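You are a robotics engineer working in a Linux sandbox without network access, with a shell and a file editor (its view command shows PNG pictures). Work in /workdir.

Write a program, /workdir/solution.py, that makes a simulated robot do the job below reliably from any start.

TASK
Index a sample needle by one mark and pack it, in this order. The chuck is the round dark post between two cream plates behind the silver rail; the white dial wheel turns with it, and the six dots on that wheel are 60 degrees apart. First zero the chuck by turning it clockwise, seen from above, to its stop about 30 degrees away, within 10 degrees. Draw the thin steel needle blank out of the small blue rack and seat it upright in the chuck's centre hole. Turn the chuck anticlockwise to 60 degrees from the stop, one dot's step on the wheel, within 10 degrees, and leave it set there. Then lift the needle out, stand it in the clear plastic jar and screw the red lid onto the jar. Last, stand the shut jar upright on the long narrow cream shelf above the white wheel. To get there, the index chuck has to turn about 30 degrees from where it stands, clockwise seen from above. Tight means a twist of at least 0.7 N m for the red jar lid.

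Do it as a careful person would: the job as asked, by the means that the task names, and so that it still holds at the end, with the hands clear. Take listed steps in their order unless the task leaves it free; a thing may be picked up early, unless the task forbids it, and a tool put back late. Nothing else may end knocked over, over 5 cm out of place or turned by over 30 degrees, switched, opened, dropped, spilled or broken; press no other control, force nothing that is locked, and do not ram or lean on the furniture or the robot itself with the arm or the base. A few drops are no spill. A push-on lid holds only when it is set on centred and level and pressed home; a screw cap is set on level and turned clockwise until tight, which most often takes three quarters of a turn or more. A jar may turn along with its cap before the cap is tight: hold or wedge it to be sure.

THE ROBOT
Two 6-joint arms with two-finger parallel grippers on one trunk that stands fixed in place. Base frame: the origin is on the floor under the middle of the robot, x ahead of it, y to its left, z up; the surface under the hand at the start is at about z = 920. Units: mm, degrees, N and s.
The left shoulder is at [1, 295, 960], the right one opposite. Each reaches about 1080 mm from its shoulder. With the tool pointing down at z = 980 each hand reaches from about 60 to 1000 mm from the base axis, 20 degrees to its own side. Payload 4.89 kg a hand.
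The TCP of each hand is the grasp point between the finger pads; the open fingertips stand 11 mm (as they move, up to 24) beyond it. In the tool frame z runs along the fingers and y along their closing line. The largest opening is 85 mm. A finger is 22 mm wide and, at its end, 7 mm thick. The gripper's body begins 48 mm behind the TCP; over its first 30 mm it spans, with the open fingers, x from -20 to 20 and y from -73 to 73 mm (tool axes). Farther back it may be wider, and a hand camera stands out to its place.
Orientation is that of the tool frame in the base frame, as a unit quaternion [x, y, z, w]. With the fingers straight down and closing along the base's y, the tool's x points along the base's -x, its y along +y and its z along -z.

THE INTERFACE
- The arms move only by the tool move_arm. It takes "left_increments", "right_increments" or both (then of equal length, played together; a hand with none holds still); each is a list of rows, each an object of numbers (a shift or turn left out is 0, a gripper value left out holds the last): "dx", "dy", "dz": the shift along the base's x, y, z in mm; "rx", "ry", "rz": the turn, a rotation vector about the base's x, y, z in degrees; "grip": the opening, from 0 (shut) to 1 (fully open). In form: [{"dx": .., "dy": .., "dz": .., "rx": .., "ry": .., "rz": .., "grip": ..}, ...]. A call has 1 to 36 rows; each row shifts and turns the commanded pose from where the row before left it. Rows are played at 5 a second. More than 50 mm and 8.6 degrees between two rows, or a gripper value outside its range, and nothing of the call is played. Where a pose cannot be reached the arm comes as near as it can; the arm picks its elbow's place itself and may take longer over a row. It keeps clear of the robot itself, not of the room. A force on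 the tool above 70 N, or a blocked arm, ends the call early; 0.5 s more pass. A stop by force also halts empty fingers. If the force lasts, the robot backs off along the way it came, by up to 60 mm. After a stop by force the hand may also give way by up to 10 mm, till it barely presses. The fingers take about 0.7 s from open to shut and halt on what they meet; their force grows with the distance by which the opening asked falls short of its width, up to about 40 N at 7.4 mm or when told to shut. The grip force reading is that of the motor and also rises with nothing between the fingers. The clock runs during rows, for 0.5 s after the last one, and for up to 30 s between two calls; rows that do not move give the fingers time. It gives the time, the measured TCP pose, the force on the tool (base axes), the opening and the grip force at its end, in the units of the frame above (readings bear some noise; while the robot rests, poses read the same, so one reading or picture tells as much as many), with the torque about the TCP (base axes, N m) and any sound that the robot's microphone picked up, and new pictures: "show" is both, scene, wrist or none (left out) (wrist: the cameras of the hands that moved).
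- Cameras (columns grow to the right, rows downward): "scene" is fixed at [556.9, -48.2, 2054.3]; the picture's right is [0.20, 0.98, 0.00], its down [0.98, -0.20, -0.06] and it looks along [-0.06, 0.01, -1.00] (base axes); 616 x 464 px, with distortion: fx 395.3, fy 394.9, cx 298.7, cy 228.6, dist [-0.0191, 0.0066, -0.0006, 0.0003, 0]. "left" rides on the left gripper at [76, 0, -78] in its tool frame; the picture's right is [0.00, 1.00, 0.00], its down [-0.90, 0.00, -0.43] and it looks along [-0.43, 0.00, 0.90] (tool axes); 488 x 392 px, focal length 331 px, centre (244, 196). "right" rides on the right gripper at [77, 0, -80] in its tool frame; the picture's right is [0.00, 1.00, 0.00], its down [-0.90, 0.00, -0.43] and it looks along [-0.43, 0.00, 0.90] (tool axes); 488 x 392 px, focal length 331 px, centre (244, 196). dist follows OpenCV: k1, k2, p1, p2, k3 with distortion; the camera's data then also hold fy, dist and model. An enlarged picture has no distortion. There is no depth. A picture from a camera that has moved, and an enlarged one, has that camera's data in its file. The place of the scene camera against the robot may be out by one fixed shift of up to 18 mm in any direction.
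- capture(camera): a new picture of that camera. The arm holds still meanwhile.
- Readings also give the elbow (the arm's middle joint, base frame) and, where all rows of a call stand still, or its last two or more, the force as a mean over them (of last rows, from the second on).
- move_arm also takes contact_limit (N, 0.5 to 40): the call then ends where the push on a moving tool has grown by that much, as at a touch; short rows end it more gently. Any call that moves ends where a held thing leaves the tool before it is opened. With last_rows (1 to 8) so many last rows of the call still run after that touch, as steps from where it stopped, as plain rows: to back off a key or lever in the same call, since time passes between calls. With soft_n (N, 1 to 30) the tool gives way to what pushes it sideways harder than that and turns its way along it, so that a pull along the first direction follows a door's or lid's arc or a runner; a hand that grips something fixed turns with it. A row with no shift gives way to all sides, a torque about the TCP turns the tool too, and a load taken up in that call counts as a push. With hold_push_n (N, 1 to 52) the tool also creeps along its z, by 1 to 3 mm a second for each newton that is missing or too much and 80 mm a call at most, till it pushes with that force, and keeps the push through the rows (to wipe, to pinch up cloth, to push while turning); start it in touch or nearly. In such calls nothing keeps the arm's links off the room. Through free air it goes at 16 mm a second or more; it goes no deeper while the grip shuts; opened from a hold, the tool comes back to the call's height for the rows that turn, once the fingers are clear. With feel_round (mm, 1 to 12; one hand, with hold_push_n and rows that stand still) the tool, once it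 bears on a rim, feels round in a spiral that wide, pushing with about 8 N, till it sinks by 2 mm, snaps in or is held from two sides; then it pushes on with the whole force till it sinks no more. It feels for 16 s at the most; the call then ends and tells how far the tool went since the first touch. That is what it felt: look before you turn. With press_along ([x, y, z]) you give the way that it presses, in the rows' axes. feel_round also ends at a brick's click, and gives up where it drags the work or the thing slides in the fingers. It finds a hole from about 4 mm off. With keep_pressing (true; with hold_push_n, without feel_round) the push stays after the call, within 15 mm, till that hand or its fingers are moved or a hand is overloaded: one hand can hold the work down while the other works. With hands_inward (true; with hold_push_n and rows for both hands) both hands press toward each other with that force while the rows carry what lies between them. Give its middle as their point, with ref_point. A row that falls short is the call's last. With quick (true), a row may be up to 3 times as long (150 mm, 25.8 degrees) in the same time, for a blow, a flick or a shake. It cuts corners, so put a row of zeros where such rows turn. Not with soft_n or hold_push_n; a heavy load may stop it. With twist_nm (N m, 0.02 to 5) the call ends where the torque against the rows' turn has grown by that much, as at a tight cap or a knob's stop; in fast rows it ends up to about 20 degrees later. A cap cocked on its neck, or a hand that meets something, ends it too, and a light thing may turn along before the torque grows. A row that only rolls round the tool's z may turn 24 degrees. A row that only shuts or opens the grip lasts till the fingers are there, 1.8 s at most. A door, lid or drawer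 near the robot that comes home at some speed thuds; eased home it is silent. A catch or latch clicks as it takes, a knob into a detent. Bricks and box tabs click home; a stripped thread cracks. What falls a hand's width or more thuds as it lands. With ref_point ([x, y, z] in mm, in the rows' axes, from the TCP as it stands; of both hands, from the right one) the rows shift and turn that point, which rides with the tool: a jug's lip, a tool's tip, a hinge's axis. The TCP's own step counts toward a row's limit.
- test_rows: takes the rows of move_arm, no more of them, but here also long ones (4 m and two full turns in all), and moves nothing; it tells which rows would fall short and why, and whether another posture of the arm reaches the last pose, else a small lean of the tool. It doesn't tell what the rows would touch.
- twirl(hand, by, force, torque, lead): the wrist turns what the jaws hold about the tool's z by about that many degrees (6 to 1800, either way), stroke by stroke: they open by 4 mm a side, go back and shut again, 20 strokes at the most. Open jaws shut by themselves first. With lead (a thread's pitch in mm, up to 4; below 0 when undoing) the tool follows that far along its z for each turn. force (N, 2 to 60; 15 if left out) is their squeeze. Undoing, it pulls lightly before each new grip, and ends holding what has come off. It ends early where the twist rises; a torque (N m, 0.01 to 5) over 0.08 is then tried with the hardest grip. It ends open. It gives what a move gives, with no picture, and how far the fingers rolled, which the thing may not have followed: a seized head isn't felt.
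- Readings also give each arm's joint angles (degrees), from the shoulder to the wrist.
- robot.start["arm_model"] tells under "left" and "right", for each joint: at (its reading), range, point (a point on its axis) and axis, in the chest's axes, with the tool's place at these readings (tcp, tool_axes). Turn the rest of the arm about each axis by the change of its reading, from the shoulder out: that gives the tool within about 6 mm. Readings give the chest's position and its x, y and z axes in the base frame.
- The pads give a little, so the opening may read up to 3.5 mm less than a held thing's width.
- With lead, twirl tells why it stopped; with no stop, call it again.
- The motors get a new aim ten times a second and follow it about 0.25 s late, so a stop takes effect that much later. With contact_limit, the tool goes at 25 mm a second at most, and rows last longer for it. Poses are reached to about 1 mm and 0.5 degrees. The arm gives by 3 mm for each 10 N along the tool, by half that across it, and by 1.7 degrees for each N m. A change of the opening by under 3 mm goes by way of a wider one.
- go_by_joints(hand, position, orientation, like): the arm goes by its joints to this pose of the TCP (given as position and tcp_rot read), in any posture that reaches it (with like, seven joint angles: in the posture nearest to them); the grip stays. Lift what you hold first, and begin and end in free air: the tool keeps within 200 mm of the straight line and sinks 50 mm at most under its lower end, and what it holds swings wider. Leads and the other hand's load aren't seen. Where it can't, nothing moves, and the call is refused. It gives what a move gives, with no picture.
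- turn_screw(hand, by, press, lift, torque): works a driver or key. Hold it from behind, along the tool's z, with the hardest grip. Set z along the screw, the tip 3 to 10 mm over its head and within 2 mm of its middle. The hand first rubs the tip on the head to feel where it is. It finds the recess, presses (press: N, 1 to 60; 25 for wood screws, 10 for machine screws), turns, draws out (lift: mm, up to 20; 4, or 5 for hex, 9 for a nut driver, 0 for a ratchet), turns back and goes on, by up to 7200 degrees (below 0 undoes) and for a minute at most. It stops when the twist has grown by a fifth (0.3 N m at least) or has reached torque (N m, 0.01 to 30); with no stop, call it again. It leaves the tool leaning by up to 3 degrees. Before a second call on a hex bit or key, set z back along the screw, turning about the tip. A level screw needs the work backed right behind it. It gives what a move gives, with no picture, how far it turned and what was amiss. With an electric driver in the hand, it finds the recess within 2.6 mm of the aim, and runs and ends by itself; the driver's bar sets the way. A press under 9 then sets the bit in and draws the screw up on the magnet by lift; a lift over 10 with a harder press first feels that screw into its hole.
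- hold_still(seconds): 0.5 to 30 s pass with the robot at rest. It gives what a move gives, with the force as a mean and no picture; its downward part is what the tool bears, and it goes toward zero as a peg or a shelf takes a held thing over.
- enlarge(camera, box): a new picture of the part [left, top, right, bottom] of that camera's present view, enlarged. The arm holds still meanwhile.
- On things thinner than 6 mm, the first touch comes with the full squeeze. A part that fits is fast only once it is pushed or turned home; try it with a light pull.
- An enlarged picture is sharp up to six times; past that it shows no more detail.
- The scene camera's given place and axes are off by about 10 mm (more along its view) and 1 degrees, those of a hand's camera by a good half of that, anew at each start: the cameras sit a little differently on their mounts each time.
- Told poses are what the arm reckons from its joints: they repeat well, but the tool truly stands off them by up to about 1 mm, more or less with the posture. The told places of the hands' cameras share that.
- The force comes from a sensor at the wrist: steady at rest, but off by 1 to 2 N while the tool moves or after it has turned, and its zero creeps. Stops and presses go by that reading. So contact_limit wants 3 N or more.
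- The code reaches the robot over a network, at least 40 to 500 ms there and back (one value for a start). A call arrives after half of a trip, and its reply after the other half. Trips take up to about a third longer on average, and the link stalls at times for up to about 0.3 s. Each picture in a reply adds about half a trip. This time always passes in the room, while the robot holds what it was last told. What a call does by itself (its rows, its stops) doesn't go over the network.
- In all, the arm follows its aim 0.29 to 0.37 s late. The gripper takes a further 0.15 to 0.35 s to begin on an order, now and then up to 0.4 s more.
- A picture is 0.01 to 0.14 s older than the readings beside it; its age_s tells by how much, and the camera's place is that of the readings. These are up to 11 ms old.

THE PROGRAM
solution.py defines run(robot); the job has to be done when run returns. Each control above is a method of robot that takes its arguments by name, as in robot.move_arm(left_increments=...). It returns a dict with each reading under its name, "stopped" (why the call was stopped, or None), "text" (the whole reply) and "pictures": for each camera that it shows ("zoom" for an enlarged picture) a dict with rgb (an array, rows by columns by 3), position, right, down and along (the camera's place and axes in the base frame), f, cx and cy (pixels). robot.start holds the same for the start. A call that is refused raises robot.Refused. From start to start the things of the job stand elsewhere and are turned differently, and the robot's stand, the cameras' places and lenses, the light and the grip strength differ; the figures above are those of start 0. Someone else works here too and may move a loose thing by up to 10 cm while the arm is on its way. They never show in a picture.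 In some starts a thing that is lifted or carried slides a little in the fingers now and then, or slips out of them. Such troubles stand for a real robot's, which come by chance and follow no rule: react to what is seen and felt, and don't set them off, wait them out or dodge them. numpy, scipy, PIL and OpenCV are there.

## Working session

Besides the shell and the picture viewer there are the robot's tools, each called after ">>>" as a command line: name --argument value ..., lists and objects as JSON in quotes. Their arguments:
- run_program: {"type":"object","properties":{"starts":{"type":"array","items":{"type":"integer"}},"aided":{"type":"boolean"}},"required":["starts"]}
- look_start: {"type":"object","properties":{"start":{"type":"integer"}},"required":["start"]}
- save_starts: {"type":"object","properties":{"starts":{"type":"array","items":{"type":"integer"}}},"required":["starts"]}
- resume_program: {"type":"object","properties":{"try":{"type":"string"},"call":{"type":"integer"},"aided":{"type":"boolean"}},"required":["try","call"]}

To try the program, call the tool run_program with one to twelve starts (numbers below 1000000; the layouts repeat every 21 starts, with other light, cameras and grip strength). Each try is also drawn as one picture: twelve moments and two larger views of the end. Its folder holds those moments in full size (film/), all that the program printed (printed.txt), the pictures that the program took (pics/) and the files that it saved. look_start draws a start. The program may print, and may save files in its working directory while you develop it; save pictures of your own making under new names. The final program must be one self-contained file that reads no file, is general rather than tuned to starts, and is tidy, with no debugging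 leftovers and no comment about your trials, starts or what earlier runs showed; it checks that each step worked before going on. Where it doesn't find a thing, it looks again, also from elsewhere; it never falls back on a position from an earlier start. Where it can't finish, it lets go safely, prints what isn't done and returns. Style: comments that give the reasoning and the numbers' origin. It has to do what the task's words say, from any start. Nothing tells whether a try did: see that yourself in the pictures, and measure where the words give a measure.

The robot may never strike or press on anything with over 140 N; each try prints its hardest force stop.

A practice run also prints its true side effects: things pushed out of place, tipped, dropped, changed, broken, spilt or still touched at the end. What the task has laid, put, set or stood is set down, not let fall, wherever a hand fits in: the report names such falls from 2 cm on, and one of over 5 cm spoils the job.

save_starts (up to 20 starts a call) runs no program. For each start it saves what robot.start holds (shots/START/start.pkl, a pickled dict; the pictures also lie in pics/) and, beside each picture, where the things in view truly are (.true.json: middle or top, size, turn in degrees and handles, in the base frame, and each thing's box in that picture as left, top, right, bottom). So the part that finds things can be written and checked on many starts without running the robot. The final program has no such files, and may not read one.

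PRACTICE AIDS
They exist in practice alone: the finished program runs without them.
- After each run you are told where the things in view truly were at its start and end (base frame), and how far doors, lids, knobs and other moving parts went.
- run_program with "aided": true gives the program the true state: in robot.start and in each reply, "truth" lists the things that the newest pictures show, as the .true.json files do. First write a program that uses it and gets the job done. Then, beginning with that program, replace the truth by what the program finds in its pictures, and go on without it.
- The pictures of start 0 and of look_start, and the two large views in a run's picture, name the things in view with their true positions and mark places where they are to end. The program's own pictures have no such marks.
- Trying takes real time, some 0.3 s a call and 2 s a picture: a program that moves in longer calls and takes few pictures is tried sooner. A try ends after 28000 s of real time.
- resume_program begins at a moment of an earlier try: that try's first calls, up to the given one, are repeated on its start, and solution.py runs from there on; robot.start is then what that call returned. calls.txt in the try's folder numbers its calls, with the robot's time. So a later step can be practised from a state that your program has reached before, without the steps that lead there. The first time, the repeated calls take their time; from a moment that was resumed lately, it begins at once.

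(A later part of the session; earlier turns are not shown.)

```bash
cd /workdir/dev && wc -l p*.py && cat p1_vision.py
```

```text
  377 p1_vision.py
  138 p2_hand.py
  493 p3_job.py
   76 p9_shim.py
 1084 total
"""Index a sample needle by one mark and pack it.

The right hand does the work, because only it reaches over the chuck with its fingers straight down.
The left hand holds the jar while the lid is screwed on. Every thing is measured from close by just
before it is gripped, since it may have been moved, and every step is checked by sight or by feel.

Units are mm, degrees, N and N m, in the base frame unless a comment says otherwise.
"""
import cv2
import numpy as np
from scipy.ndimage import gaussian_filter1d, maximum_filter
from scipy.optimize import least_squares
from scipy.spatial.transform import Rotation

# Sizes of the things, measured in the hand cameras' pictures and by touch.
BENCH = 920.0                      # height of the bench, from the robot's description
CHUCK_TOP, CHUCK_RADIUS = BENCH + 119.0, 29.3
BORE_RADIUS, BORE_DEPTH = 2.75, 40.0
SCREW_CIRCLE, SCREW_RADIUS = 18.0, 5.0     # three screws on the chuck's top show how it is turned
PLATE_TOP, PLATE_OFFSET = BENCH + 126.0, 57.0
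RAIL_TOP = BENCH + 45.0
SHELF_TOP = BENCH + 158.0          # the shelf is 400 by 80
NEEDLE_LENGTH, NEEDLE_RADIUS = 120.0, 1.5
RACK_SIZE = np.array([100.0, 40.0, 45.0])
RACK_HOLES, RACK_DEPTH = (-36.0, -12.0, 12.0, 36.0), 39.0
JAR_RADIUS, JAR_HEIGHT, JAR_FLOOR = 30.0, 148.0, 4.0
RING_RADIUS, RING_THICKNESS, RING_HEIGHT = 25.5, 2.0, 131.5     # the red ring round the jar's neck
LID_RADIUS, LID_THICKNESS = 25.5, 15.0
LID_HEIGHT = 144.0                 # middle of the tight lid over the jar's foot

NEEDLE_CLARITY = 0.16              # trace_needle gives a needle 0.3 or more, and bare surfaces under 0.1
SCREW_CLARITY = 0.08               # read_screws gives the true screws about 0.2 or more

# The robot, from its description, and the places that it works from.
LEFT_SHOULDER, RIGHT_SHOULDER = np.array([0.0, 295.0, 960.0]), np.array([0.0, -295.0, 960.0])
FULL_OPENING, CHUCK_OPENING, LID_OPENING, NEEDLE_OPENING = 85.0, 68.0, 72.0, 24.0
FINGERTIP = 24.0                   # how far the shut fingertips stand beyond the TCP
NEEDLE_HOLD = 11.0                 # the jar is deeper than the needle is long, so only its top is pinched
TRAVEL = BENCH + 310.0             # at this height of the TCP a held needle clears the jar by 29 mm
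LEFT_ASIDE = -45.0                 # shoulder angle at which the left arm is off the bench
MACHINE_LOOKOUTS = ((590.0, -50.0, 1280.0), (640.0, -80.0, 1300.0), (520.0, 0.0, 1280.0), (520.0, -150.0, 1300.0))
BENCH_LOOKOUTS = ((370.0, 0.0, 1310.0), (370.0, -180.0, 1310.0), (370.0, 170.0, 1310.0), (450.0, -60.0, 1270.0))

X, Y, Z = np.eye(3)


class Trouble(Exception):
    """A step did not go as it should."""


# ---------------------------------------------------------------- geometry

def unit(vector):
    return vector / np.linalg.norm(vector)


def turn(axis, degrees):
    return Rotation.from_rotvec(np.asarray(axis) * degrees, degrees=True).as_matrix()


def swing(start, end):
    """The smallest rotation that takes one direction to another."""
    return Rotation.align_vectors([unit(end)], [unit(start)])[0].as_matrix()


def angle_of(rotation):
    return np.degrees(Rotation.from_matrix(rotation).magnitude())


def heading(degrees):
    """Level unit vector(s), anticlockwise from the base's x."""
    angle = np.radians(degrees)
    return np.stack([np.cos(angle), np.sin(angle), np.zeros_like(angle)], axis=-1)


def bearing(vector):
    return np.degrees(np.arctan2(vector[1], vector[0]))


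def wrap(degrees, period=360.0):
    return (degrees + period / 2) % period - period / 2


def at_height(point, z):
    return np.array([point[0], point[1], z])


def apart(a, b):
    """Distance seen from above."""
    return np.hypot(a[0] - b[0], a[1] - b[1])


def tool(yaw=0.0, lean=0.0, roll=0.0):
    """Tool axes: fingers down, then leaned to point toward `yaw`. With no roll the camera trails."""
    return turn(Z, yaw) @ turn(Y, -lean) @ np.diag([-1.0, 1.0, -1.0]) @ turn(Z, roll)


def level_grid(middle, reach, step, yaw=0.0):
    """A square of points in a level plane; the first index runs along `yaw`, the second to its left."""
    span = np.arange(-reach, reach + step / 2, step)
    return middle + span[:, None, None] * heading(yaw) + span[None, :, None] * heading(yaw + 90.0)


# ---------------------------------------------------------------- pictures

class View:
    """A hand camera's picture. `mount` corrects the told camera: a shift and a turn in its own axes."""

    def __init__(self, picture, mount=(0.0,) * 6):
        told = np.column_stack([picture[name] for name in ("right", "down", "along")])
        self.picture = picture
        self.origin = picture["position"] + told @ mount[:3]
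        self.axes = told @ turn(mount[3:], 1.0)
        self.focal, self.centre = picture["f"], np.array([picture["cx"], picture["cy"]])

    def project(self, points):
        local = (points - self.origin) @ self.axes
        return self.centre + self.focal * local[..., :2] / np.maximum(local[..., 2:], 1e-3)

    def on_level(self, pixel, z):
        """The point at height z that a pixel shows."""
        ray = self.axes @ np.append((pixel - self.centre) / self.focal, 1.0)
        return self.origin + ray * (z - self.origin[2]) / ray[2]

    def pixel_size(self, point):
        return np.linalg.norm(point - self.origin) / self.focal

    def sample(self, image, points, outside=0.0):
        """The image's values at a two-way array of points. Pixel middles lie at half numbers."""
        pixels = np.clip(self.project(points) - 0.5, -9, 9999).astype(np.float32)
        return cv2.remap(image, pixels, None, cv2.INTER_LINEAR, borderValue=outside)

    def colours(self):
        return cv2.split(cv2.GaussianBlur(np.asarray(self.picture["rgb"], np.float32), (0, 0), 0.7))

    def shade(self):
        """Log brightness, so that contrasts don't depend on the light; the 12 tames grain in the dark."""
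        return np.log(sum(self.colours()) / 3 + 12)

    def paleness(self):
        """0 for the dark bench, which fills most of any picture, and 1 for the brightest things."""
        grey = sum(self.colours()) / 3
        dark, bright = np.percentile(grey, [40, 96])
        return np.clip((grey - dark) / max(bright - dark, 30), 0, 1).astype(np.float32)

    def redness(self):
        red, green, blue = self.colours()
        return np.clip((red - np.maximum(green, blue)) / (red + 30) / 0.3, 0, 1)

    def blueness(self):
        red, green, blue = self.colours()
        return (blue - (2 * red + green) / 3) / (blue + 30)


def band_mean(image, step, inner, outer):
    """For each cell of a plan, the mean between two radii round it."""
    size = int(outer / step) + 1
    radius = np.hypot(*np.mgrid[-size:size + 1, -size:size + 1]) * step
    kernel = ((radius >= inner) & (radius <= outer)).astype(np.float32)
    return cv2.filter2D(image, -1, kernel / kernel.sum())


def patch_mean(image, step, offset, size):
    """For each cell of a plan, the mean over a rectangle that lies `offset` from it."""
    blurred = cv2.blur(image, tuple(int(side / step) | 1 for side in size[::-1]))
    return np.roll(blurred, [-round(part / step) for part in offset], (0, 1))


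def peak(score):
    return np.unravel_index(np.argmax(score), score.shape)


def peaks(score, spacing, count):
    cells = np.argwhere(score == maximum_filter(score, spacing))
    return [tuple(cell) for cell in cells[np.argsort(-score[tuple(cells.T)])[:count]]]


def falling_edge(view, image, middle, inner, outer):
    """On 72 spokes from `middle`: where the image falls most steeply, and by how much."""
    radii = np.linspace(inner, outer, 61)
    spokes = middle + heading(np.arange(0.0, 360, 5))[:, None] * radii[:, None]
    fall = -gaussian_filter1d(view.sample(image, spokes, np.nan), 2.0, axis=1, order=1, mode="nearest")
    fall = np.nan_to_num(fall)
    return spokes[np.arange(72), fall.argmax(axis=1)], fall.max(axis=1)


def find_shelf(view):
    """Middle of the shelf's top and the machine's yaw: a pale 400 by 80 strip with dark round it."""
    pale, step, best = view.paleness(), 2.0, (0.45, None)
    for yaw in np.arange(-20.0, 20.5, 1.0):
        grid = level_grid(view.on_level(view.centre, SHELF_TOP), 420, step, yaw)
        plan = view.sample(pale, grid)
        # The far edge is sharp. The near one runs into the shelf's front face, so that band lies farther off.
        score = (0.6 * patch_mean(plan, step, (0, 0), (76, 390)) + 0.4 * patch_mean(plan, step, (34, 0), (10, 390))
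                 - 0.5 * patch_mean(plan, step, (46, 0), (10, 390)) - 0.3 * patch_mean(plan, step, (-74, 0), (10, 390))
                 - 0.1 * sum(patch_mean(plan, step, (0, end), (70, 12)) for end in (-212, 212)))
        if score.max() > best[0]:
            best = score.max(), (grid[peak(score)], yaw)
    return best[1]


def find_plate_pairs(view, yaw):
    """Likely places of the chuck, best first: between two pale bars 70 long that end side by side."""
    step = 2.0
    grid = level_grid(view.on_level(view.centre, PLATE_TOP), 400, step, yaw)
    plan = view.sample(view.paleness(), grid)
    bars = [patch_mean(plan, step, (0, side * PLATE_OFFSET), (66, 10))
            - 0.4 * patch_mean(plan, step, (46, side * PLATE_OFFSET), (14, 10))
            - 0.4 * patch_mean(plan, step, (0, side * (PLATE_OFFSET + 36)), (66, 10))
            - 0.3 * patch_mean(plan, step, (-45, 0), (14, 40)) for side in (-1, 1)]
    return [at_height(grid[cell], CHUCK_TOP) for cell in peaks(np.minimum(*bars), 31, 3)]


def find_rail(view, chuck, yaw):
    """Middle of the silver rail in front of the chuck."""
    line = at_height(chuck, RAIL_TOP) - np.arange(70.0, 160.0)[:, None] * heading(yaw)
    across = np.arange(-30.0, 31.0, 5.0)[:, None] * heading(yaw + 90)
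    pale = view.sample(view.paleness(), line[:, None] + across).mean(axis=1)
    return line[np.argmax(np.convolve(pale, np.hanning(70), "same"))]


def read_screws(view, bore):
    """The screws' bearing from the bore (it repeats every 120), and how well the weakest stands out."""
    bearings, spokes, shade = np.arange(360.0), heading(np.arange(0.0, 360, 15)), view.shade()
    heads = (bore + SCREW_CIRCLE * heading(bearings))[:, None]
    inside, outside, beyond = (view.sample(shade, heads + spokes * (SCREW_RADIUS + d)) for d in (-0.8, 0.8, 2.4))
    # A head has an edge all round it and plain metal beyond; the root keeps one glint from counting much.
    edge = (np.sqrt(abs(inside - outside)) - np.sqrt(abs(outside - beyond))).mean(axis=1)
    edge = gaussian_filter1d(edge, 2.0, mode="wrap").reshape(3, 120)
    best = edge.sum(axis=0).argmax()
    return float(best), edge[:, best].min()


def find_bore(view, near, reach):
    """The chuck's hole: a black spot with three screws round it."""
    step, shade = 0.4, view.shade()
    grid = level_grid(near, reach + 6, step)
    plan = view.sample(shade, grid, float(np.median(shade)))
    spot = band_mean(plan, step, BORE_RADIUS + 0.8, BORE_RADIUS + 2.4) - band_mean(plan, step, 0, BORE_RADIUS - 0.5)
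    best = (SCREW_CLARITY, None)
    for cell in peaks(spot, 15, 12):
        rim, _ = falling_edge(view, -shade, grid[cell], 1.2, 4.4)
        fit = least_squares(lambda p: np.hypot(*(rim[:, :2] - p[:2]).T) - p[2], [*grid[cell][:2], BORE_RADIUS],
                            loss="cauchy", f_scale=0.15)
        bore = at_height(fit.x, near[2])
        clarity = read_screws(view, bore)[1]
        if abs(fit.x[2] - BORE_RADIUS) < 0.7 and np.median(abs(fit.fun)) < 0.25 and clarity > best[0]:
            best = clarity, bore
    return best[1]


def fit_mount(sights):
    """The camera's true seat on the hand, and the bore, from (picture, pixel of the bore) pairs.

    Each term is divided by its expected error: the mount's as the robot's description gives it,
    1 mm for the chuck's height and 0.3 mm for the told pose of the hand.
    """
    def misfit(guess):
        mount, bore = guess[:6], guess[6:]
        terms = [mount[:3] / 4.0, mount[3:] / 0.4, [bore[2] - CHUCK_TOP]]
        for picture, pixel in sights:
            view = View(picture, mount)
            terms.append((view.project(bore) - pixel) * view.pixel_size(bore) / 0.3)
        return np.concatenate(terms)

    picture, pixel = sights[-1]
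    fit = least_squares(misfit, np.append(np.zeros(6), View(picture).on_level(pixel, CHUCK_TOP)))
    return fit.x[:6], fit.x[6:], 0.3 * abs(fit.fun[7:]).max()


def find_red_round(view, near, reach, radius, thickness, hollow):
    """Middle of a level red disc or ring whose middle is at the height of `near`."""
    step, red = 1.0, view.redness()
    grid = level_grid(near, reach + radius + 12, step)
    plan = view.sample(red, grid)
    if hollow:
        score = band_mean(plan, step, radius - 3, radius) - np.maximum(
            band_mean(plan, step, radius - 9, radius - 5), band_mean(plan, step, radius + 2, radius + 6))
    else:
        score = band_mean(plan, step, 0, radius) - band_mean(plan, step, radius + 3, radius + 10)
    for cell in peaks(score, 21, 3):
        if score[cell] < (0.2 if hollow else 0.45):
            break
        rim, fall = falling_edge(view, red, grid[cell], radius - 5, radius + 4 + thickness / 2)
        rim = rim[fall > 0.2 * np.percentile(fall, 80)]

        def misfit(guess):
            # The outline is that of the upper or the lower edge, each as the camera sees it on this level.
            gaps = []
            for rise in (-thickness / 2, thickness / 2):
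                scale = 1 / (1 - rise / (view.origin[2] - near[2]))
                seen = view.origin[:2] + (guess[:2] - view.origin[:2]) * scale
                gaps.append(np.hypot(*(rim[:, :2] - seen).T) - guess[2] * scale)
            return np.minimum(*gaps)

        fit = least_squares(misfit, [*grid[cell][:2], radius], loss="cauchy", f_scale=0.4)
        # Blur spreads the red outward by up to three pixels.
        if np.sum(abs(fit.fun) < 1.0) >= 42 and -1.5 < fit.x[2] - radius < 1.0 + 3 * view.pixel_size(grid[cell]):
            return at_height(fit.x, near[2])
    return None


def find_open_jar(view, near, reach):
    """The jar's foot. The clear plastic hardly shows, so it is found by the red ring on its neck."""
    ring = find_red_round(view, at_height(near, BENCH + RING_HEIGHT), reach, RING_RADIUS, RING_THICKNESS, True)
    return None if ring is None else at_height(ring, BENCH)


def find_shut_jar(view, near, reach):
    lid = find_red_round(view, at_height(near, BENCH + LID_HEIGHT), reach, LID_RADIUS, LID_THICKNESS, False)
    return None if lid is None else at_height(lid, BENCH)


def find_lid(view, near, reach):
    lid = find_red_round(view, at_height(near, BENCH + LID_THICKNESS / 2), reach, LID_RADIUS, LID_THICKNESS, False)
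    return None if lid is None else at_height(lid, BENCH)


def find_rack(view, near, reach):
    """(x, y, yaw) of the rack: a box of its size is fitted to the outline of a blue patch."""
    blue = cv2.morphologyEx((view.blueness() > 0.27).astype(np.uint8), cv2.MORPH_CLOSE, np.ones((5, 5)))
    # Opening takes off the needle, which mirrors the rack's blue.
    blue = cv2.morphologyEx(blue, cv2.MORPH_OPEN, cv2.getStructuringElement(cv2.MORPH_ELLIPSE, (7, 7)))
    corners = np.array([[x, y, z] for x in (-0.5, 0.5) for y in (-0.5, 0.5) for z in (0, 1)]) * RACK_SIZE
    ways = heading(np.arange(0.0, 360, 7.5))[:, :2].T
    outlines = cv2.findContours(blue, cv2.RETR_EXTERNAL, cv2.CHAIN_APPROX_NONE)[0]
    for outline in sorted(outlines, key=cv2.contourArea, reverse=True)[:4]:
        pixels = outline[:, 0] + 0.5
        first = view.on_level(pixels.mean(axis=0), BENCH + RACK_SIZE[2] / 2)
        if apart(first, near) > reach:
            continue
        extent = (pixels @ ways).max(axis=0) + 0.5

        def misfit(pose):
            seen = view.project(at_height(pose, BENCH) + corners @ turn(Z, pose[2]).T)
            return ((seen @ ways).max(axis=0) - extent) * view.pixel_size(first)

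        fit = min((least_squares(misfit, [*first[:2], yaw], loss="soft_l1") for yaw in (-60, 0, 60)),
                  key=lambda result: result.cost)
        if np.mean(abs(fit.fun)) < 2.5:
            return np.array([*fit.x[:2], wrap(fit.x[2], 180)])
    return None


def trace_needle(view, start, end, start_play, end_play):
    """Look for the needle near a line, as two edges 3 mm apart that keep straight.

    Gives the two ends, shifted across the line of sight onto the needle, and how well it stands out.
    Bare steel mirrors its surroundings, so edges of either sign count.
    """
    step, rows = 0.1, 60
    across = unit(np.cross(end - start, start - view.origin))
    half = int((max(start_play, end_play) + 4) / step)
    along = np.linspace(0, 1, rows)
    strip = start + along[:, None, None] * (end - start) + (np.arange(-half, half + 1) * step)[:, None] * across
    slope = gaussian_filter1d(view.sample(view.shade(), strip, np.nan), 1.2, axis=1, order=1)
    edge = np.sqrt(abs(np.nan_to_num(slope)) / step)
    width = round(NEEDLE_RADIUS / step)
    pair = np.minimum(np.roll(edge, width, axis=1), np.roll(edge, -width, axis=1))
    firsts, lasts = (np.arange(-int(play / step), int(play / step) + 1) for play in (start_play, end_play))
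    cells = np.rint(firsts[:, None, None] * (1 - along) + lasts[:, None] * along).astype(int) + half
    score = np.minimum(pair, 0.9)[np.arange(rows), cells].mean(axis=2)
    i, j = peak(score)
    return start + firsts[i] * step * across, end + lasts[j] * step * across, score[i, j] - np.median(score)


def find_tip(view, pinch, tip):
    """Pixel of the held needle's lower end, seen against the plain rail. It is expected near `tip`."""
    way = unit(tip - pinch)
    start, end, clarity = trace_needle(view, pinch + 25 * way, tip - 15 * way, 2.0, 4.0)
    if clarity < NEEDLE_CLARITY:
        return None
    across = unit(np.cross(end - start, start - view.origin))
    line = end + np.arange(-15.0, 55.0, 0.2)[:, None] * unit(end - start)
    shade = view.sample(view.shade(), line[:, None] + np.array([-3.5, -0.3, 0.3, 3.5])[:, None] * across, np.nan)
    darker = np.nan_to_num(np.exp(shade) @ [1, -1, -1, 1])
    return view.project(line[np.argmax(np.cumsum(darker - np.percentile(darker, 90) / 2))])
```

```bash
cd /workdir/dev && cat p2_hand.py
```

```text
# ---------------------------------------------------------------- the hands

class Link:
    """The robot and its newest readings."""

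    def __init__(self, robot):
        self.robot, self.readings = robot, robot.start

    def call(self, control, **arguments):
        try:
            reply = getattr(self.robot, control)(**arguments)
        except self.robot.Refused as refusal:
            raise Trouble(f"the robot refused {control}: {refusal}") from None
        if "left_position" in reply:
            self.readings = reply
        return reply


class Hand:
    def __init__(self, link, side):
        self.link, self.side = link, side
        self.mount = np.zeros(6)
        self.load = None           # width of the thing that the hand carries
        self.picked_at = None      # the pose at which it was picked up
        picture = link.robot.start["pictures"][side]
        self.camera = dict(picture, position=self.to_tool(picture["position"]),
                           **{name: picture[name] @ self.axes for name in ("right", "down", "along")})

    def read(self, name):
        return np.array(self.link.readings[f"{self.side}_{name}"], float)

    @property
    def position(self):
        return self.read("position")

    @property
    def axes(self):
        return Rotation.from_quat(self.read("tcp_rot")).as_matrix()

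    def to_tool(self, point):
        return (point - self.position) @ self.axes

    def to_base(self, point):
        return self.position + self.axes @ point

    def play(self, rows, opening=None, **options):
        """Play rows of shift and turn, then one at rest for the arm's lag. True if they were stopped."""
        rows = [dict(zip(("dx", "dy", "dz", "rx", "ry", "rz"), map(float, row))) for row in [*rows, [0]]]
        if opening is not None:
            rows[0]["grip"] = opening / FULL_OPENING
        reply = self.link.call("move_arm", **{f"{self.side}_increments": rows}, **options)
        if self.load is not None and not self.spans(self.load):
            self.load = None
            raise Trouble(f"what the {self.side} hand held has slipped out")
        return reply["stopped"] is not None

    def steps_to(self, position, axes, pace):
        shift = position - self.position
        spin = Rotation.from_matrix(axes @ self.axes.T).as_rotvec(degrees=True)
        count = min(int(max(np.linalg.norm(shift) / pace, np.linalg.norm(spin) / 7.5)) + 1, 35)
        return [np.append(shift, spin) / count] * count

    def go(self, position, axes=None, pace=35.0, **options):
        """Move straight to a pose, by `pace` mm a row, and make sure of being there."""
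        axes = self.axes if axes is None else axes
        if self.play(self.steps_to(position, axes, pace), **options):
            raise Trouble(f"the {self.side} hand met something on its way")
        if np.linalg.norm(position - self.position) > 5 or angle_of(axes @ self.axes.T) > 3:
            raise Trouble(f"the {self.side} hand can't reach {position.round()}")

    def settle(self, point, target):
        """Bring a point of the tool frame plumb over a target. The joints stick within about 0.4 mm."""
        for _ in range(4):
            if apart(self.to_base(point), target) > 0.4:
                self.play([0.8 * at_height(target - self.to_base(point), 0)])

    def feel(self, shift, pace=2.0, force=4.0):
        """Move until something is touched; True if so. At 2 mm a row the arm's lag adds 10 N at most."""
        return self.play(self.steps_to(self.position + shift, self.axes, pace), contact_limit=force)

    def twist(self, degrees, pace, **options):
        """Turn about the vertical, by `pace` degrees a row. True if that was stopped."""
        count = int(abs(degrees) / pace) + 1
        rows = [[0, 0, 0, 0, 0, degrees / count]] * count
        return any(self.play(rows[first:first + 35], **options) for first in range(0, count, 35))

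    def rise(self, height=TRAVEL):
        """Go straight up, and let the fingers point down."""
        if self.position[2] < height - 3:
            self.go(at_height(self.position, height), swing(self.axes[:, 2], -Z) @ self.axes)

    def back_off(self, distance):
        self.go(self.to_base(-distance * Z), pace=20.0)

    def spans(self, width):
        """Whether the fingers are shut on a thing so wide. The pads give by up to 3.5 mm."""
        return max(width - 5.0, 1.2) < self.read("opening") < width + 2.5

    def grip(self, width, name):
        self.play([[0], [0]], opening=0.0)
        if not self.spans(width):
            self.release(min(width + 14, FULL_OPENING))
            raise Trouble(f"the {self.side} hand missed the {name}")

    def pick(self, width, name):
        self.grip(width, name)
        self.load, self.picked_at = width, (self.position, self.axes)

    def release(self, opening):
        self.load = None
        self.play([[0], [0]], opening=opening)

    def look(self):
        return View(self.link.call("capture", camera=self.side)["pictures"][self.side], self.mount)

    def close_up(self, point, size):
        """An enlarged picture, about `size` mm high, round a point."""
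        view = View(dict(self.camera, position=self.to_base(self.camera["position"]),
                         **{name: self.axes @ self.camera[name] for name in ("right", "down", "along")}), self.mount)
        half = view.centre * min(size / view.pixel_size(point) / 2 / view.centre[1], 1.0)
        middle = np.clip(view.project(point), half, 2 * view.centre - half)
        box = [int(round(edge)) for edge in (*(middle - half), *(middle + half))]
        return View(self.link.call("enlarge", camera=self.side, box=box)["pictures"]["zoom"], self.mount)

    def take_posture(self, joints):
        """Go to these joint angles; the pose that they give is worked out from the arm's model."""
        start = self.link.robot.start
        model = start["arm_model"][self.side]
        position, axes = np.array(model["tcp"]), np.transpose(model["tool_axes"])
        for angle, at, point, axis in reversed(list(zip(joints, model["at"], model["point"], model["axis"]))):
            bend = turn(axis, angle - at)
            position, axes = point + bend @ (position - point), bend @ axes
        chest = np.transpose(start["chest axes"])
        self.link.call("go_by_joints", hand=self.side, like=list(joints),
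                       position=(start["chest position"] + chest @ position).tolist(),
                       orientation=Rotation.from_matrix(chest @ axes).as_quat().tolist())
```

```bash
cd /workdir/dev && cat p3_job.py
```

```text
# ---------------------------------------------------------------- the job

class Job:
    def __init__(self, robot):
        link = Link(robot)
        self.left, self.right = Hand(link, "left"), Hand(link, "right")
        self.chuck = self.shelf = self.rail = self.machine_yaw = None
        self.screws_at_start = self.screws_at_stop = None
        self.seen = {}             # for each finder, where it last found its thing
        self.needle_in_chuck = False
        self.pinch = self.tip = None     # two points on the held needle's axis, in the tool frame

    # ---- looking

    def swing_left(self, shoulder):
        """Fold the left arm, with the hand level 380 mm from the shoulder, and turn it to this angle."""
        self.left.take_posture((shoulder, -46, 0, 118, -12, -90, 0))

    def park_left(self):
        """Put the left arm aside. Its wrist turns over on the way, which it only does in two stages."""
        self.left.take_posture((LEFT_ASIDE, -30, 0, 100, 20, 10, 0))
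        self.swing_left(LEFT_ASIDE)

    def find_machine(self):
        """Find shelf, chuck and rail. The bore, seen from several sides, also calibrates the camera."""
        hand = self.right
        for stand in MACHINE_LOOKOUTS:
            hand.go(np.array(stand), tool(0, 28), opening=FULL_OPENING)
            overview = hand.look()
            shelf = find_shelf(overview)
            if shelf is None:
                continue
            for near in find_plate_pairs(overview, shelf[1]):
                view = hand.close_up(near, 110)
                bore = find_bore(view, near, 35)
                if bore is not None:
                    self.calibrate(view, bore, shelf[1])
                    overview = View(overview.picture, hand.mount)
                    self.shelf, self.machine_yaw = find_shelf(overview) or shelf
                    self.rail = find_rail(hand.look(), self.chuck, self.machine_yaw)
                    return
        raise Trouble("the chuck and the shelf are not to be seen")

    def calibrate(self, view, bore, machine_yaw):
        hand = self.right
        sights = [(view.picture, view.project(bore))]
        # The hand keeps to the chuck's left, away from the tall stack of pallets on its right.
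        for yaw, lean, offset in ((35, 0, (0, 30, 170)), (-60, 30, (-35, 60, 115)), (-90, 0, (0, 10, 95)),
                                  (0, 0, (0, 8, 110))):
            hand.go(bore + turn(Z, machine_yaw) @ offset, tool(machine_yaw + yaw, lean), opening=CHUCK_OPENING)
            view = hand.close_up(bore, 80)
            found = find_bore(view, bore, 25)
            if found is not None:
                sights.append((view.picture, view.project(found)))
                hand.mount, bore, _ = fit_mount(sights)
        if len(sights) < 4 or fit_mount(sights)[2] > 1.5:
            hand.mount = np.zeros(6)
            raise Trouble("the views of the chuck don't agree")
        self.chuck = bore

    def search(self, finder, name):
        """Look over the bench from high up, from one place after another."""
        self.right.rise()
        for stand in BENCH_LOOKOUTS:
            self.right.go(np.array(stand), tool())
            found = finder(self.right.look(), stand + 40 * X, 330)
            if found is not None:
                return found
        raise Trouble(f"the {name} is not to be seen")

    def hover_over(self, finder, name):
        """Follow a loose thing at travelling height until it is seen right under the hand."""
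        self.right.rise()
        near = self.seen.pop(finder, None)
        for _ in range(5):
            if near is None:
                near = self.search(finder, name)
            self.right.go(at_height(near, TRAVEL), tool())
            found = finder(self.right.look(), near, 140)
            if found is not None and apart(found, near) < 12:
                self.seen[finder] = found
                return found
            near = found
        raise Trouble(f"the {name} is not where it was seen")

    def confirm(self, finder, name, height, play=5.0):
        """Measure a thing again from where the hand is now; it must not have moved."""
        near = self.seen[finder]
        found = finder(self.right.close_up(at_height(near, height), 90), near, 15)
        if found is None or apart(found, near) > play:
            raise Trouble(f"the {name} has moved")
        self.seen[finder] = found
        return found

    # ---- the chuck

    def chuck_pose(self, yaw, back):
        """The fingertips on the chuck's top 9 mm, or `back` from there.

        Leaning by 32 degrees takes the palm off the seated needle. The fingers close along the gap
        between the plates, which leaves them room for yaws from -98 to -60.
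        """
        axes = tool(self.machine_yaw + yaw, 32)
        return at_height(self.chuck, CHUCK_TOP - 10) - axes @ [4, 0, 20 + back], axes

    def read_chuck(self, yaw):
        """The bearing of the chuck's screws, seen from where a stroke at this yaw sets out."""
        self.right.go(self.chuck + 135 * Z, tool(self.machine_yaw + yaw), pace=25.0, opening=CHUCK_OPENING)
        view = self.right.close_up(self.chuck, 70)
        middles = level_grid(self.chuck, 1.2, 0.6).reshape(-1, 3)
        screws, clarity = max((read_screws(view, middle) for middle in middles), key=lambda reading: reading[1])
        if clarity < SCREW_CLARITY:
            raise Trouble("the screws on the chuck can't be read")
        return screws

    def stroke(self, yaw, degrees):
        """Grip the chuck, turn it and let go. True if it came against a stop."""
        hand = self.right
        hand.go(*self.chuck_pose(yaw, 25), pace=20.0)
        hand.go(*self.chuck_pose(yaw, 0), pace=4.0, contact_limit=6)
        hand.grip(2 * CHUCK_RADIUS, "chuck")
        # The chuck runs free at 0.1 N m.
        stopped = hand.twist(degrees, 2.0, ref_point=(self.chuck - hand.position).tolist(), twist_nm=0.5)
        hand.release(CHUCK_OPENING)
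        hand.back_off(25)
        return stopped

    def zero_chuck(self):
        before = self.read_chuck(-60)
        if self.screws_at_start is None:
            self.screws_at_start = before
        for _ in range(3):
            stopped = self.stroke(-60, -38)
            after = self.read_chuck(-90)
            # It is at the stop if it was halted where the stop should be, or if it will go no farther.
            if stopped and (abs(wrap(after - self.screws_at_start + 30, 120)) < 4 or abs(wrap(after - before, 120)) < 3):
                self.screws_at_stop = after
                return
            before = after
        raise Trouble("the chuck did not come to its stop")

    def index_chuck(self):
        """Turn by 60 degrees, in strokes of about 30, reading the screws after each."""
        for _ in range(6):
            missing = 20 - wrap(self.read_chuck(-94) - self.screws_at_stop - 40, 120)
            if abs(missing) <= 3:
                return
            self.stroke(-94 if missing > 0 else -62, missing / np.ceil(abs(missing) / 34))
        raise Trouble("the chuck does not come to its mark")

    # ---- the needle

    def sight_needle(self, holes, yaws):
        """The hole that the needle stands in and its upward direction, from two views at right angles."""
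        middle = np.mean(holes, axis=0)
        planes, clarities = [], []
        for yaw in yaws:
            self.right.go(middle + 145 * Z, tool(yaw), opening=NEEDLE_OPENING)
            view = self.right.close_up(middle + 45 * Z, 70 + apart(holes[0], holes[-1]) * 0.8)
            traces = [trace_needle(view, hole + 4 * Z, hole + 68 * Z, 4.0, 10.0) for hole in holes]
            planes.append([(low, unit(np.cross(high - low, low - view.origin))) for low, high, _ in traces])
            clarities.append([clarity for _, _, clarity in traces])
        best = np.min(clarities, axis=0).argmax()
        if np.min(clarities, axis=0)[best] < NEEDLE_CLARITY:
            return None
        (first, first_normal), (second, second_normal) = planes[0][best], planes[1][best]
        mouth = np.linalg.solve([first_normal, second_normal, Z],
                                [first @ first_normal, second @ second_normal, middle[2]])
        way = unit(np.cross(first_normal, second_normal))
        return mouth, way * np.sign(way[2])

    def draw_needle(self, mouth, way, depth):
        """Pinch the standing needle's top and draw it out along its own line."""
        hand = self.right
        top = mouth + (NEEDLE_LENGTH - depth) * way
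        axes = swing(hand.axes[:, 2], -way) @ hand.axes
        hand.go(top + (FINGERTIP + 6) * way, axes, pace=15.0)
        view = hand.close_up(mouth + 45 * way, 55)
        if trace_needle(view, mouth + 4 * way, mouth + 68 * way, 3.0, 3.0)[2] < NEEDLE_CLARITY:
            raise Trouble("the needle has moved")
        hand.go(top + (FINGERTIP - NEEDLE_HOLD) * way, axes, pace=4.0, contact_limit=4)
        hand.pick(2 * NEEDLE_RADIUS, "needle")
        # The pads centre the needle on their closing line, the tool's y.
        self.pinch, self.tip = (hand.to_tool(top - down * way) * [1, 0, 1] for down in (NEEDLE_HOLD / 2, NEEDLE_LENGTH))
        hand.go(hand.position + (depth + 6) * way, pace=5.0, contact_limit=10)
        self.needle_in_chuck = False

    def take_needle_from_rack(self):
        rack = self.hover_over(find_rack, "rack")
        holes = [at_height(rack, BENCH + RACK_SIZE[2]) + along * heading(rack[2]) for along in RACK_HOLES]
        # Seen slantwise across the row, the needle lines up with its own hole only.
        yaws = [wrap(rack[2], 90) - 45, wrap(rack[2], 90) + 45]
        jar = find_open_jar(self.right.look(), rack, 140)
        if jar is not None:
            # The grip is made at the second yaw: the one at which the fingers spread past the jar.
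            yaws.sort(key=lambda yaw: abs(heading(yaw) @ unit(jar - min(holes, key=lambda hole: apart(hole, jar)))))
        needle = self.sight_needle(holes, yaws)
        if needle is None:
            raise Trouble("the needle is not to be seen in the rack")
        self.draw_needle(*needle, RACK_DEPTH)

    def take_needle_from_chuck(self):
        needle = self.sight_needle([at_height(self.chuck, CHUCK_TOP)], [self.machine_yaw - 95, self.machine_yaw - 15])
        if needle is None:
            raise Trouble("the needle is not to be seen in the chuck")
        self.draw_needle(*needle, BORE_DEPTH)

    def sight_tip(self):
        """The camera's place and its line of sight to the held needle's end, in the tool frame."""
        hand = self.right
        hand.rise()
        # From this height the camera sees the end in front of a spot 54 mm beyond it.
        hand.go(at_height(self.rail, TRAVEL) - 54 * heading(self.machine_yaw), tool(self.machine_yaw))
        view = hand.close_up(hand.to_base(self.tip - 15 * Z), 65)
        pixel = find_tip(view, hand.to_base(self.pinch), hand.to_base(self.tip))
        if pixel is None:
            raise Trouble("the needle is not to be seen in the hand")
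        # What shows is the end's rim on the camera's side, one radius off the axis.
        sight = (view.on_level(pixel, BENCH) - view.origin) @ hand.axes
        return hand.to_tool(view.origin) - NEEDLE_RADIUS * X, sight / sight[2]

    def aim_needle(self, point):
        """The pose at which the held needle hangs plumb with its end at a point."""
        axes = tool(self.machine_yaw)
        axes = swing(axes @ (self.tip - self.pinch), -Z) @ axes
        return point - axes @ self.tip, axes

    def seat_needle(self):
        hand = self.right
        if hand.load is None:
            self.take_needle_from_rack()
        eye, sight = self.sight_tip()
        self.tip = eye + sight * (self.tip[2] - eye[2])
        bore = at_height(self.chuck, CHUCK_TOP)
        hand.go(at_height(bore, TRAVEL))
        # The bore leaves 1 mm all round. Measured by the same camera as the needle's end, their errors cancel.
        hand.go(*self.aim_needle(bore + 18 * Z), pace=15.0)
        found = find_bore(hand.close_up(bore, 60), bore, 4)
        bore = bore if found is None else found
        for offset in [0 * X, 0 * X, *0.8 * heading(np.arange(0.0, 360, 60))]:
            hand.settle(self.tip, bore + offset)
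            touched = hand.feel((CHUCK_TOP - BORE_DEPTH - 8 - hand.to_base(self.tip)[2]) * Z)
            sunk = CHUCK_TOP - hand.to_base(self.tip)[2]
            if touched and sunk > BORE_DEPTH - 12:
                break
            # It has landed beside the bore. That touch tells where the end lies on the line of sight.
            self.tip = self.tip - sight * np.clip(sunk, -12, 6)
            hand.go(hand.position + (CHUCK_TOP + 4 - hand.to_base(self.tip)[2]) * Z, pace=8.0)
        else:
            raise Trouble("the needle does not go into the chuck")
        hand.release(NEEDLE_OPENING)
        self.needle_in_chuck = True
        hand.go(hand.position + 45 * Z, pace=15.0)
        if trace_needle(hand.close_up(bore + 45 * Z, 70), bore + 4 * Z, bore + 68 * Z, 3.0, 9.0)[2] < NEEDLE_CLARITY:
            raise Trouble("the needle is not to be seen in the chuck")

    def stand_needle_in_jar(self):
        hand = self.right
        if hand.load is None:
            self.take_needle_from_chuck()
        jar = self.hover_over(find_open_jar, "jar")
        rim = BENCH + JAR_HEIGHT
        for height in (rim + self.tip[2] - 15, rim + FINGERTIP + 25):
            hand.go(at_height(jar, height), pace=12.0)
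            jar = self.confirm(find_open_jar, "jar", BENCH + RING_HEIGHT)
        # The shut fingers just fit the neck down to 30 mm, and then have room to open by 3 mm.
        hand.settle(FINGERTIP * Z, jar)
        if hand.feel(at_height(jar, rim + FINGERTIP - 29) - hand.position):
            if hand.to_base(self.tip)[2] > BENCH + JAR_FLOOR + 15:
                raise Trouble("the needle does not go down into the jar")
            hand.go(hand.position + 1.5 * Z)
        hand.release(2 * NEEDLE_RADIUS + 3.0)
        hand.play([[0]] * 3)
        # Off the needle the fingers shut again, so that they can't wedge in the neck and lift the jar.
        hand.go(hand.position + 8 * Z, pace=3.0)
        hand.release(0.0)
        hand.go(at_height(jar, rim + 70), pace=8.0)

    # ---- the jar and its lid

    def make_room(self, jar, lid, rack):
        """Shift the jar, if need be, so that the right hand fits round the lid and the left reaches the jar."""
        def gaps(spot):
            off_rack = abs(turn(Z, -rack[2]) @ (spot - rack))[:2] - RACK_SIZE[:2] / 2
            return np.array([apart(spot, lid) - LID_RADIUS, np.linalg.norm(np.maximum(off_rack, 0))]) - JAR_RADIUS

        def suits(spot, margin):
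            # The hand stands out 50 mm beyond the lid, and neither arm can fold close enough
            # to grip the jar from the side near its own shoulder.
            room = [*gaps(spot), apart(spot, LEFT_SHOULDER), apart(spot, RIGHT_SHOULDER)]
            return np.all(room > np.array([58, 10, 460, 370]) + margin)

        def open_way(spot):
            return all(np.all(gaps(point) > np.minimum(gaps(jar) - 1, 8)) for point in np.linspace(jar, spot, 20))

        if suits(jar, 0):
            return
        # The bench is free from 72 to 330 mm in front of the rail's middle.
        spots = [spot for spot in level_grid(jar, 250, 10).reshape(-1, 3)
                 if 110 < (self.rail - spot) @ heading(self.machine_yaw) < 270 and suits(spot, 10)]
        spot = next(filter(open_way, sorted(spots, key=lambda spot: apart(spot, jar))), None)
        if spot is None:
            raise Trouble("there is no room to work on the jar")
        hand = self.right
        jar = self.hover_over(find_open_jar, "jar")
        hand.go(jar + (JAR_HEIGHT + 50) * Z, opening=FULL_OPENING)
        jar = self.confirm(find_open_jar, "jar", BENCH + RING_HEIGHT)
        hand.go(jar + (JAR_HEIGHT - 38) * Z, pace=12.0)
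        hand.pick(2 * JAR_RADIUS, "jar")
        hand.go(hand.position + 6 * Z)
        hand.go(at_height(spot, hand.position[2]), pace=10.0)
        hand.feel(-10 * Z)
        hand.release(FULL_OPENING)
        self.seen[find_open_jar] = spot

    def take_lid(self):
        hand = self.right
        jar = self.hover_over(find_open_jar, "jar")
        lid = self.hover_over(find_lid, "lid")
        self.make_room(jar, lid, self.seen[find_rack])
        hand.rise()
        # This yaw keeps the camera, which stands out 105 mm, at least 60 degrees away from the jar.
        axes = tool(bearing(self.seen[find_open_jar] - lid) / 3)
        hand.go(at_height(lid, TRAVEL - 60), axes, opening=LID_OPENING)
        for height in (65, 25):
            lid = self.confirm(find_lid, "lid", BENCH)
            hand.go(lid + height * Z, **({"pace": 5.0, "contact_limit": 8} if height < 50 else {}))
        hand.pick(2 * LID_RADIUS, "lid")
        hand.rise(TRAVEL - 60)

    def hold_jar(self):
        """The left hand takes the jar by its body while the right one's camera looks past the lid at it."""
        right, left = self.right, self.left
        near = self.seen[find_open_jar]
        right.go(at_height(near, TRAVEL - 60) + 50 * X, tool())
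        jar = self.confirm(find_open_jar, "jar", BENCH + RING_HEIGHT)
        # Nearly level, camera on top. At this height the hand's underside clears the rack, and 10 mm
        # short of the jar's axis its camera clears the other hand's fingers.
        axes = tool(bearing(jar - LEFT_SHOULDER) - 8, 83, 180)
        self.swing_left(-bearing(jar - LEFT_SHOULDER))
        left.go(jar + 240 * Z - 90 * axes[:, 2], axes, opening=FULL_OPENING)
        left.go(jar + 96 * Z - 70 * axes[:, 2])
        jar = self.confirm(find_open_jar, "jar", BENCH + RING_HEIGHT)
        left.go(jar + 96 * Z - 10 * axes[:, 2], pace=12.0)
        left.grip(2 * JAR_RADIUS, "jar")

    def wind_wrist(self, angle):
        """Roll the right hand until its last joint stands at this angle; it has 175 degrees each way."""
        self.right.twist(self.right.read("joint angles")[6] - angle, 8.0)

    def screw_down(self):
        """Turn the lid clockwise until it seats, with a new grip whenever the wrist runs out."""
        hand, turned = self.right, 0.0
        while turned < 900:
            room = 160 - hand.read("joint angles")[6]
            if room < 10:
                self.regrip_lid()
                continue
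            # The first half turn is free. After it the pace is so slow that the arm's lag adds 0.7 N m at most.
            degrees, pace = (min(room, 180), 6.0) if turned == 0 else (min(room, 68), 2.0)
            if hand.twist(-degrees, pace, hold_push_n=8, twist_nm=0.35):
                return
            turned += degrees
        raise Trouble("the lid's thread does not take")

    def regrip_lid(self):
        hand = self.right
        place = hand.position
        hand.release(2 * LID_RADIUS + 9)
        hand.go(place)
        self.wind_wrist(-165)
        hand.grip(2 * LID_RADIUS, "lid")

    def tighten(self):
        """Twist the seated lid on, a degree (0.25 N m) at a time, and give the twist that it bore."""
        hand = self.right
        twists = []
        for _ in range(12):
            hand.twist(-1.0, 2.0)
            twists.append(hand.read("moment")[2])
            if twists[-1] > 0.95 or len(twists) > 3 and 0.75 < twists[-1] < twists[-3] + 0.03:
                break
        place = hand.position
        hand.release(2 * LID_RADIUS + 9)
        hand.go(place + 45 * Z, pace=15.0)
        return max(twists) - hand.read("moment")[2]

    def shut_jar(self):
        hand = self.right
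        if hand.load is None:
            self.take_lid()
        self.hold_jar()
        self.wind_wrist(-165)
        hand.go(at_height(self.seen[find_open_jar], BENCH + JAR_HEIGHT + 75) - 50 * hand.axes[:, 0])
        jar = self.confirm(find_open_jar, "jar", BENCH + RING_HEIGHT)
        on_rim = jar + (JAR_HEIGHT + 25) * Z
        hand.go(on_rim + 45 * Z)
        hand.go(on_rim + 12 * Z, pace=15.0)
        if not hand.feel(-28 * Z, force=5.0):
            raise Trouble("the lid does not meet the jar")
        # Centred, the lid sinks 8 mm over the neck before its thread bears.
        if hand.position[2] > on_rim[2] - 5:
            hand.play([[0]] * 3, hold_push_n=10, feel_round=3)
        if hand.position[2] > on_rim[2] - 5:
            raise Trouble("the lid does not go over the jar's neck")
        self.screw_down()
        twist = self.tighten()
        self.seen[find_shut_jar] = jar
        self.free_left()
        if twist < 0.75:
            raise Trouble(f"the lid took only {twist:.2f} N m")

    def free_left(self):
        left = self.left
        self.right.rise()
        self.wind_wrist(self.right.read("joint angles")[0])
        left.release(FULL_OPENING)
        left.back_off(70)
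        left.go(at_height(left.position, BENCH + 250))
        self.swing_left(-bearing(left.position - LEFT_SHOULDER))
        self.swing_left(LEFT_ASIDE)

    def shelve_jar(self):
        """The shelf is out of reach with the fingers straight down, so the hand leans by 45 degrees."""
        hand = self.right
        jar = self.hover_over(find_shut_jar, "shut jar")
        axes = tool(bearing(jar - RIGHT_SHOULDER) / 2, 45)
        hold = jar + 110 * Z
        hand.go(hold - 70 * axes[:, 2] + 70 * Z, axes, opening=FULL_OPENING)
        hand.go(hold - 70 * axes[:, 2])
        self.expect_lid(jar, "the shut jar has moved")
        hand.go(hold, pace=15.0)
        hand.pick(2 * JAR_RADIUS, "shut jar")
        over_shelf = self.shelf + (110 + 20) * Z
        hand.go(at_height(hold, over_shelf[2]), pace=25.0)
        hand.go(over_shelf, tool(self.machine_yaw, 45), pace=25.0)
        if not hand.feel(-28 * Z):
            raise Trouble("the jar does not meet the shelf")
        hand.release(FULL_OPENING)
        hand.back_off(110)
        self.expect_lid(self.shelf, "the jar does not stand on the shelf")
        hand.go(np.array(BENCH_LOOKOUTS[0]), tool())

    def expect_lid(self, jar, complaint):
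        """Make sure that the lid shows where it would on a jar that stands upright at this place."""
        view = self.right.look()
        across = unit(np.cross(Z, jar - view.origin))
        offsets = np.array([[-20.0, 0.0, 20.0, -34.0, 34.0]])
        red = view.sample(view.redness(), jar + LID_HEIGHT * Z + offsets[..., None] * across)[0]
        if red[:3].min() < 0.3 or red[3:].max() > 0.6:
            raise Trouble(complaint)

    # ---- trouble

    def persist(self, step):
        """Do a step; after a mishap get clear, look again and begin it anew."""
        for tries_left in (2, 1, 0):
            try:
                return step()
            except Trouble as trouble:
                if not tries_left or "slipped" in str(trouble):
                    self.right.look()
                    self.right.link.call("capture", camera="scene")
                    raise
                self.get_clear()

    def get_clear(self):
        hand = self.right
        if hand.load is None and hand.read("grip_force") > 10:
            hand.release(min(hand.read("opening") + 9, FULL_OPENING))
        hand.rise()
        if self.left.read("joint angles")[0] > LEFT_ASIDE + 10:
            self.free_left()


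def run(robot):
    job = Job(robot)
    steps = [("clearing the left arm", job.park_left),
             ("finding the chuck and the shelf", job.find_machine),
             ("zeroing the chuck", job.zero_chuck),
             ("seating the needle in the chuck", job.seat_needle),
             ("indexing the chuck", job.index_chuck),
             ("standing the needle in the jar", job.stand_needle_in_jar),
             ("screwing the lid on", job.shut_jar),
             ("standing the jar on the shelf", job.shelve_jar)]
    for number, (name, step) in enumerate(steps):
        try:
            job.persist(step)
        except Trouble as trouble:
            print(f"Stopped: {trouble}. Not done:", "; ".join(name for name, _ in steps[number:]))
            return
```

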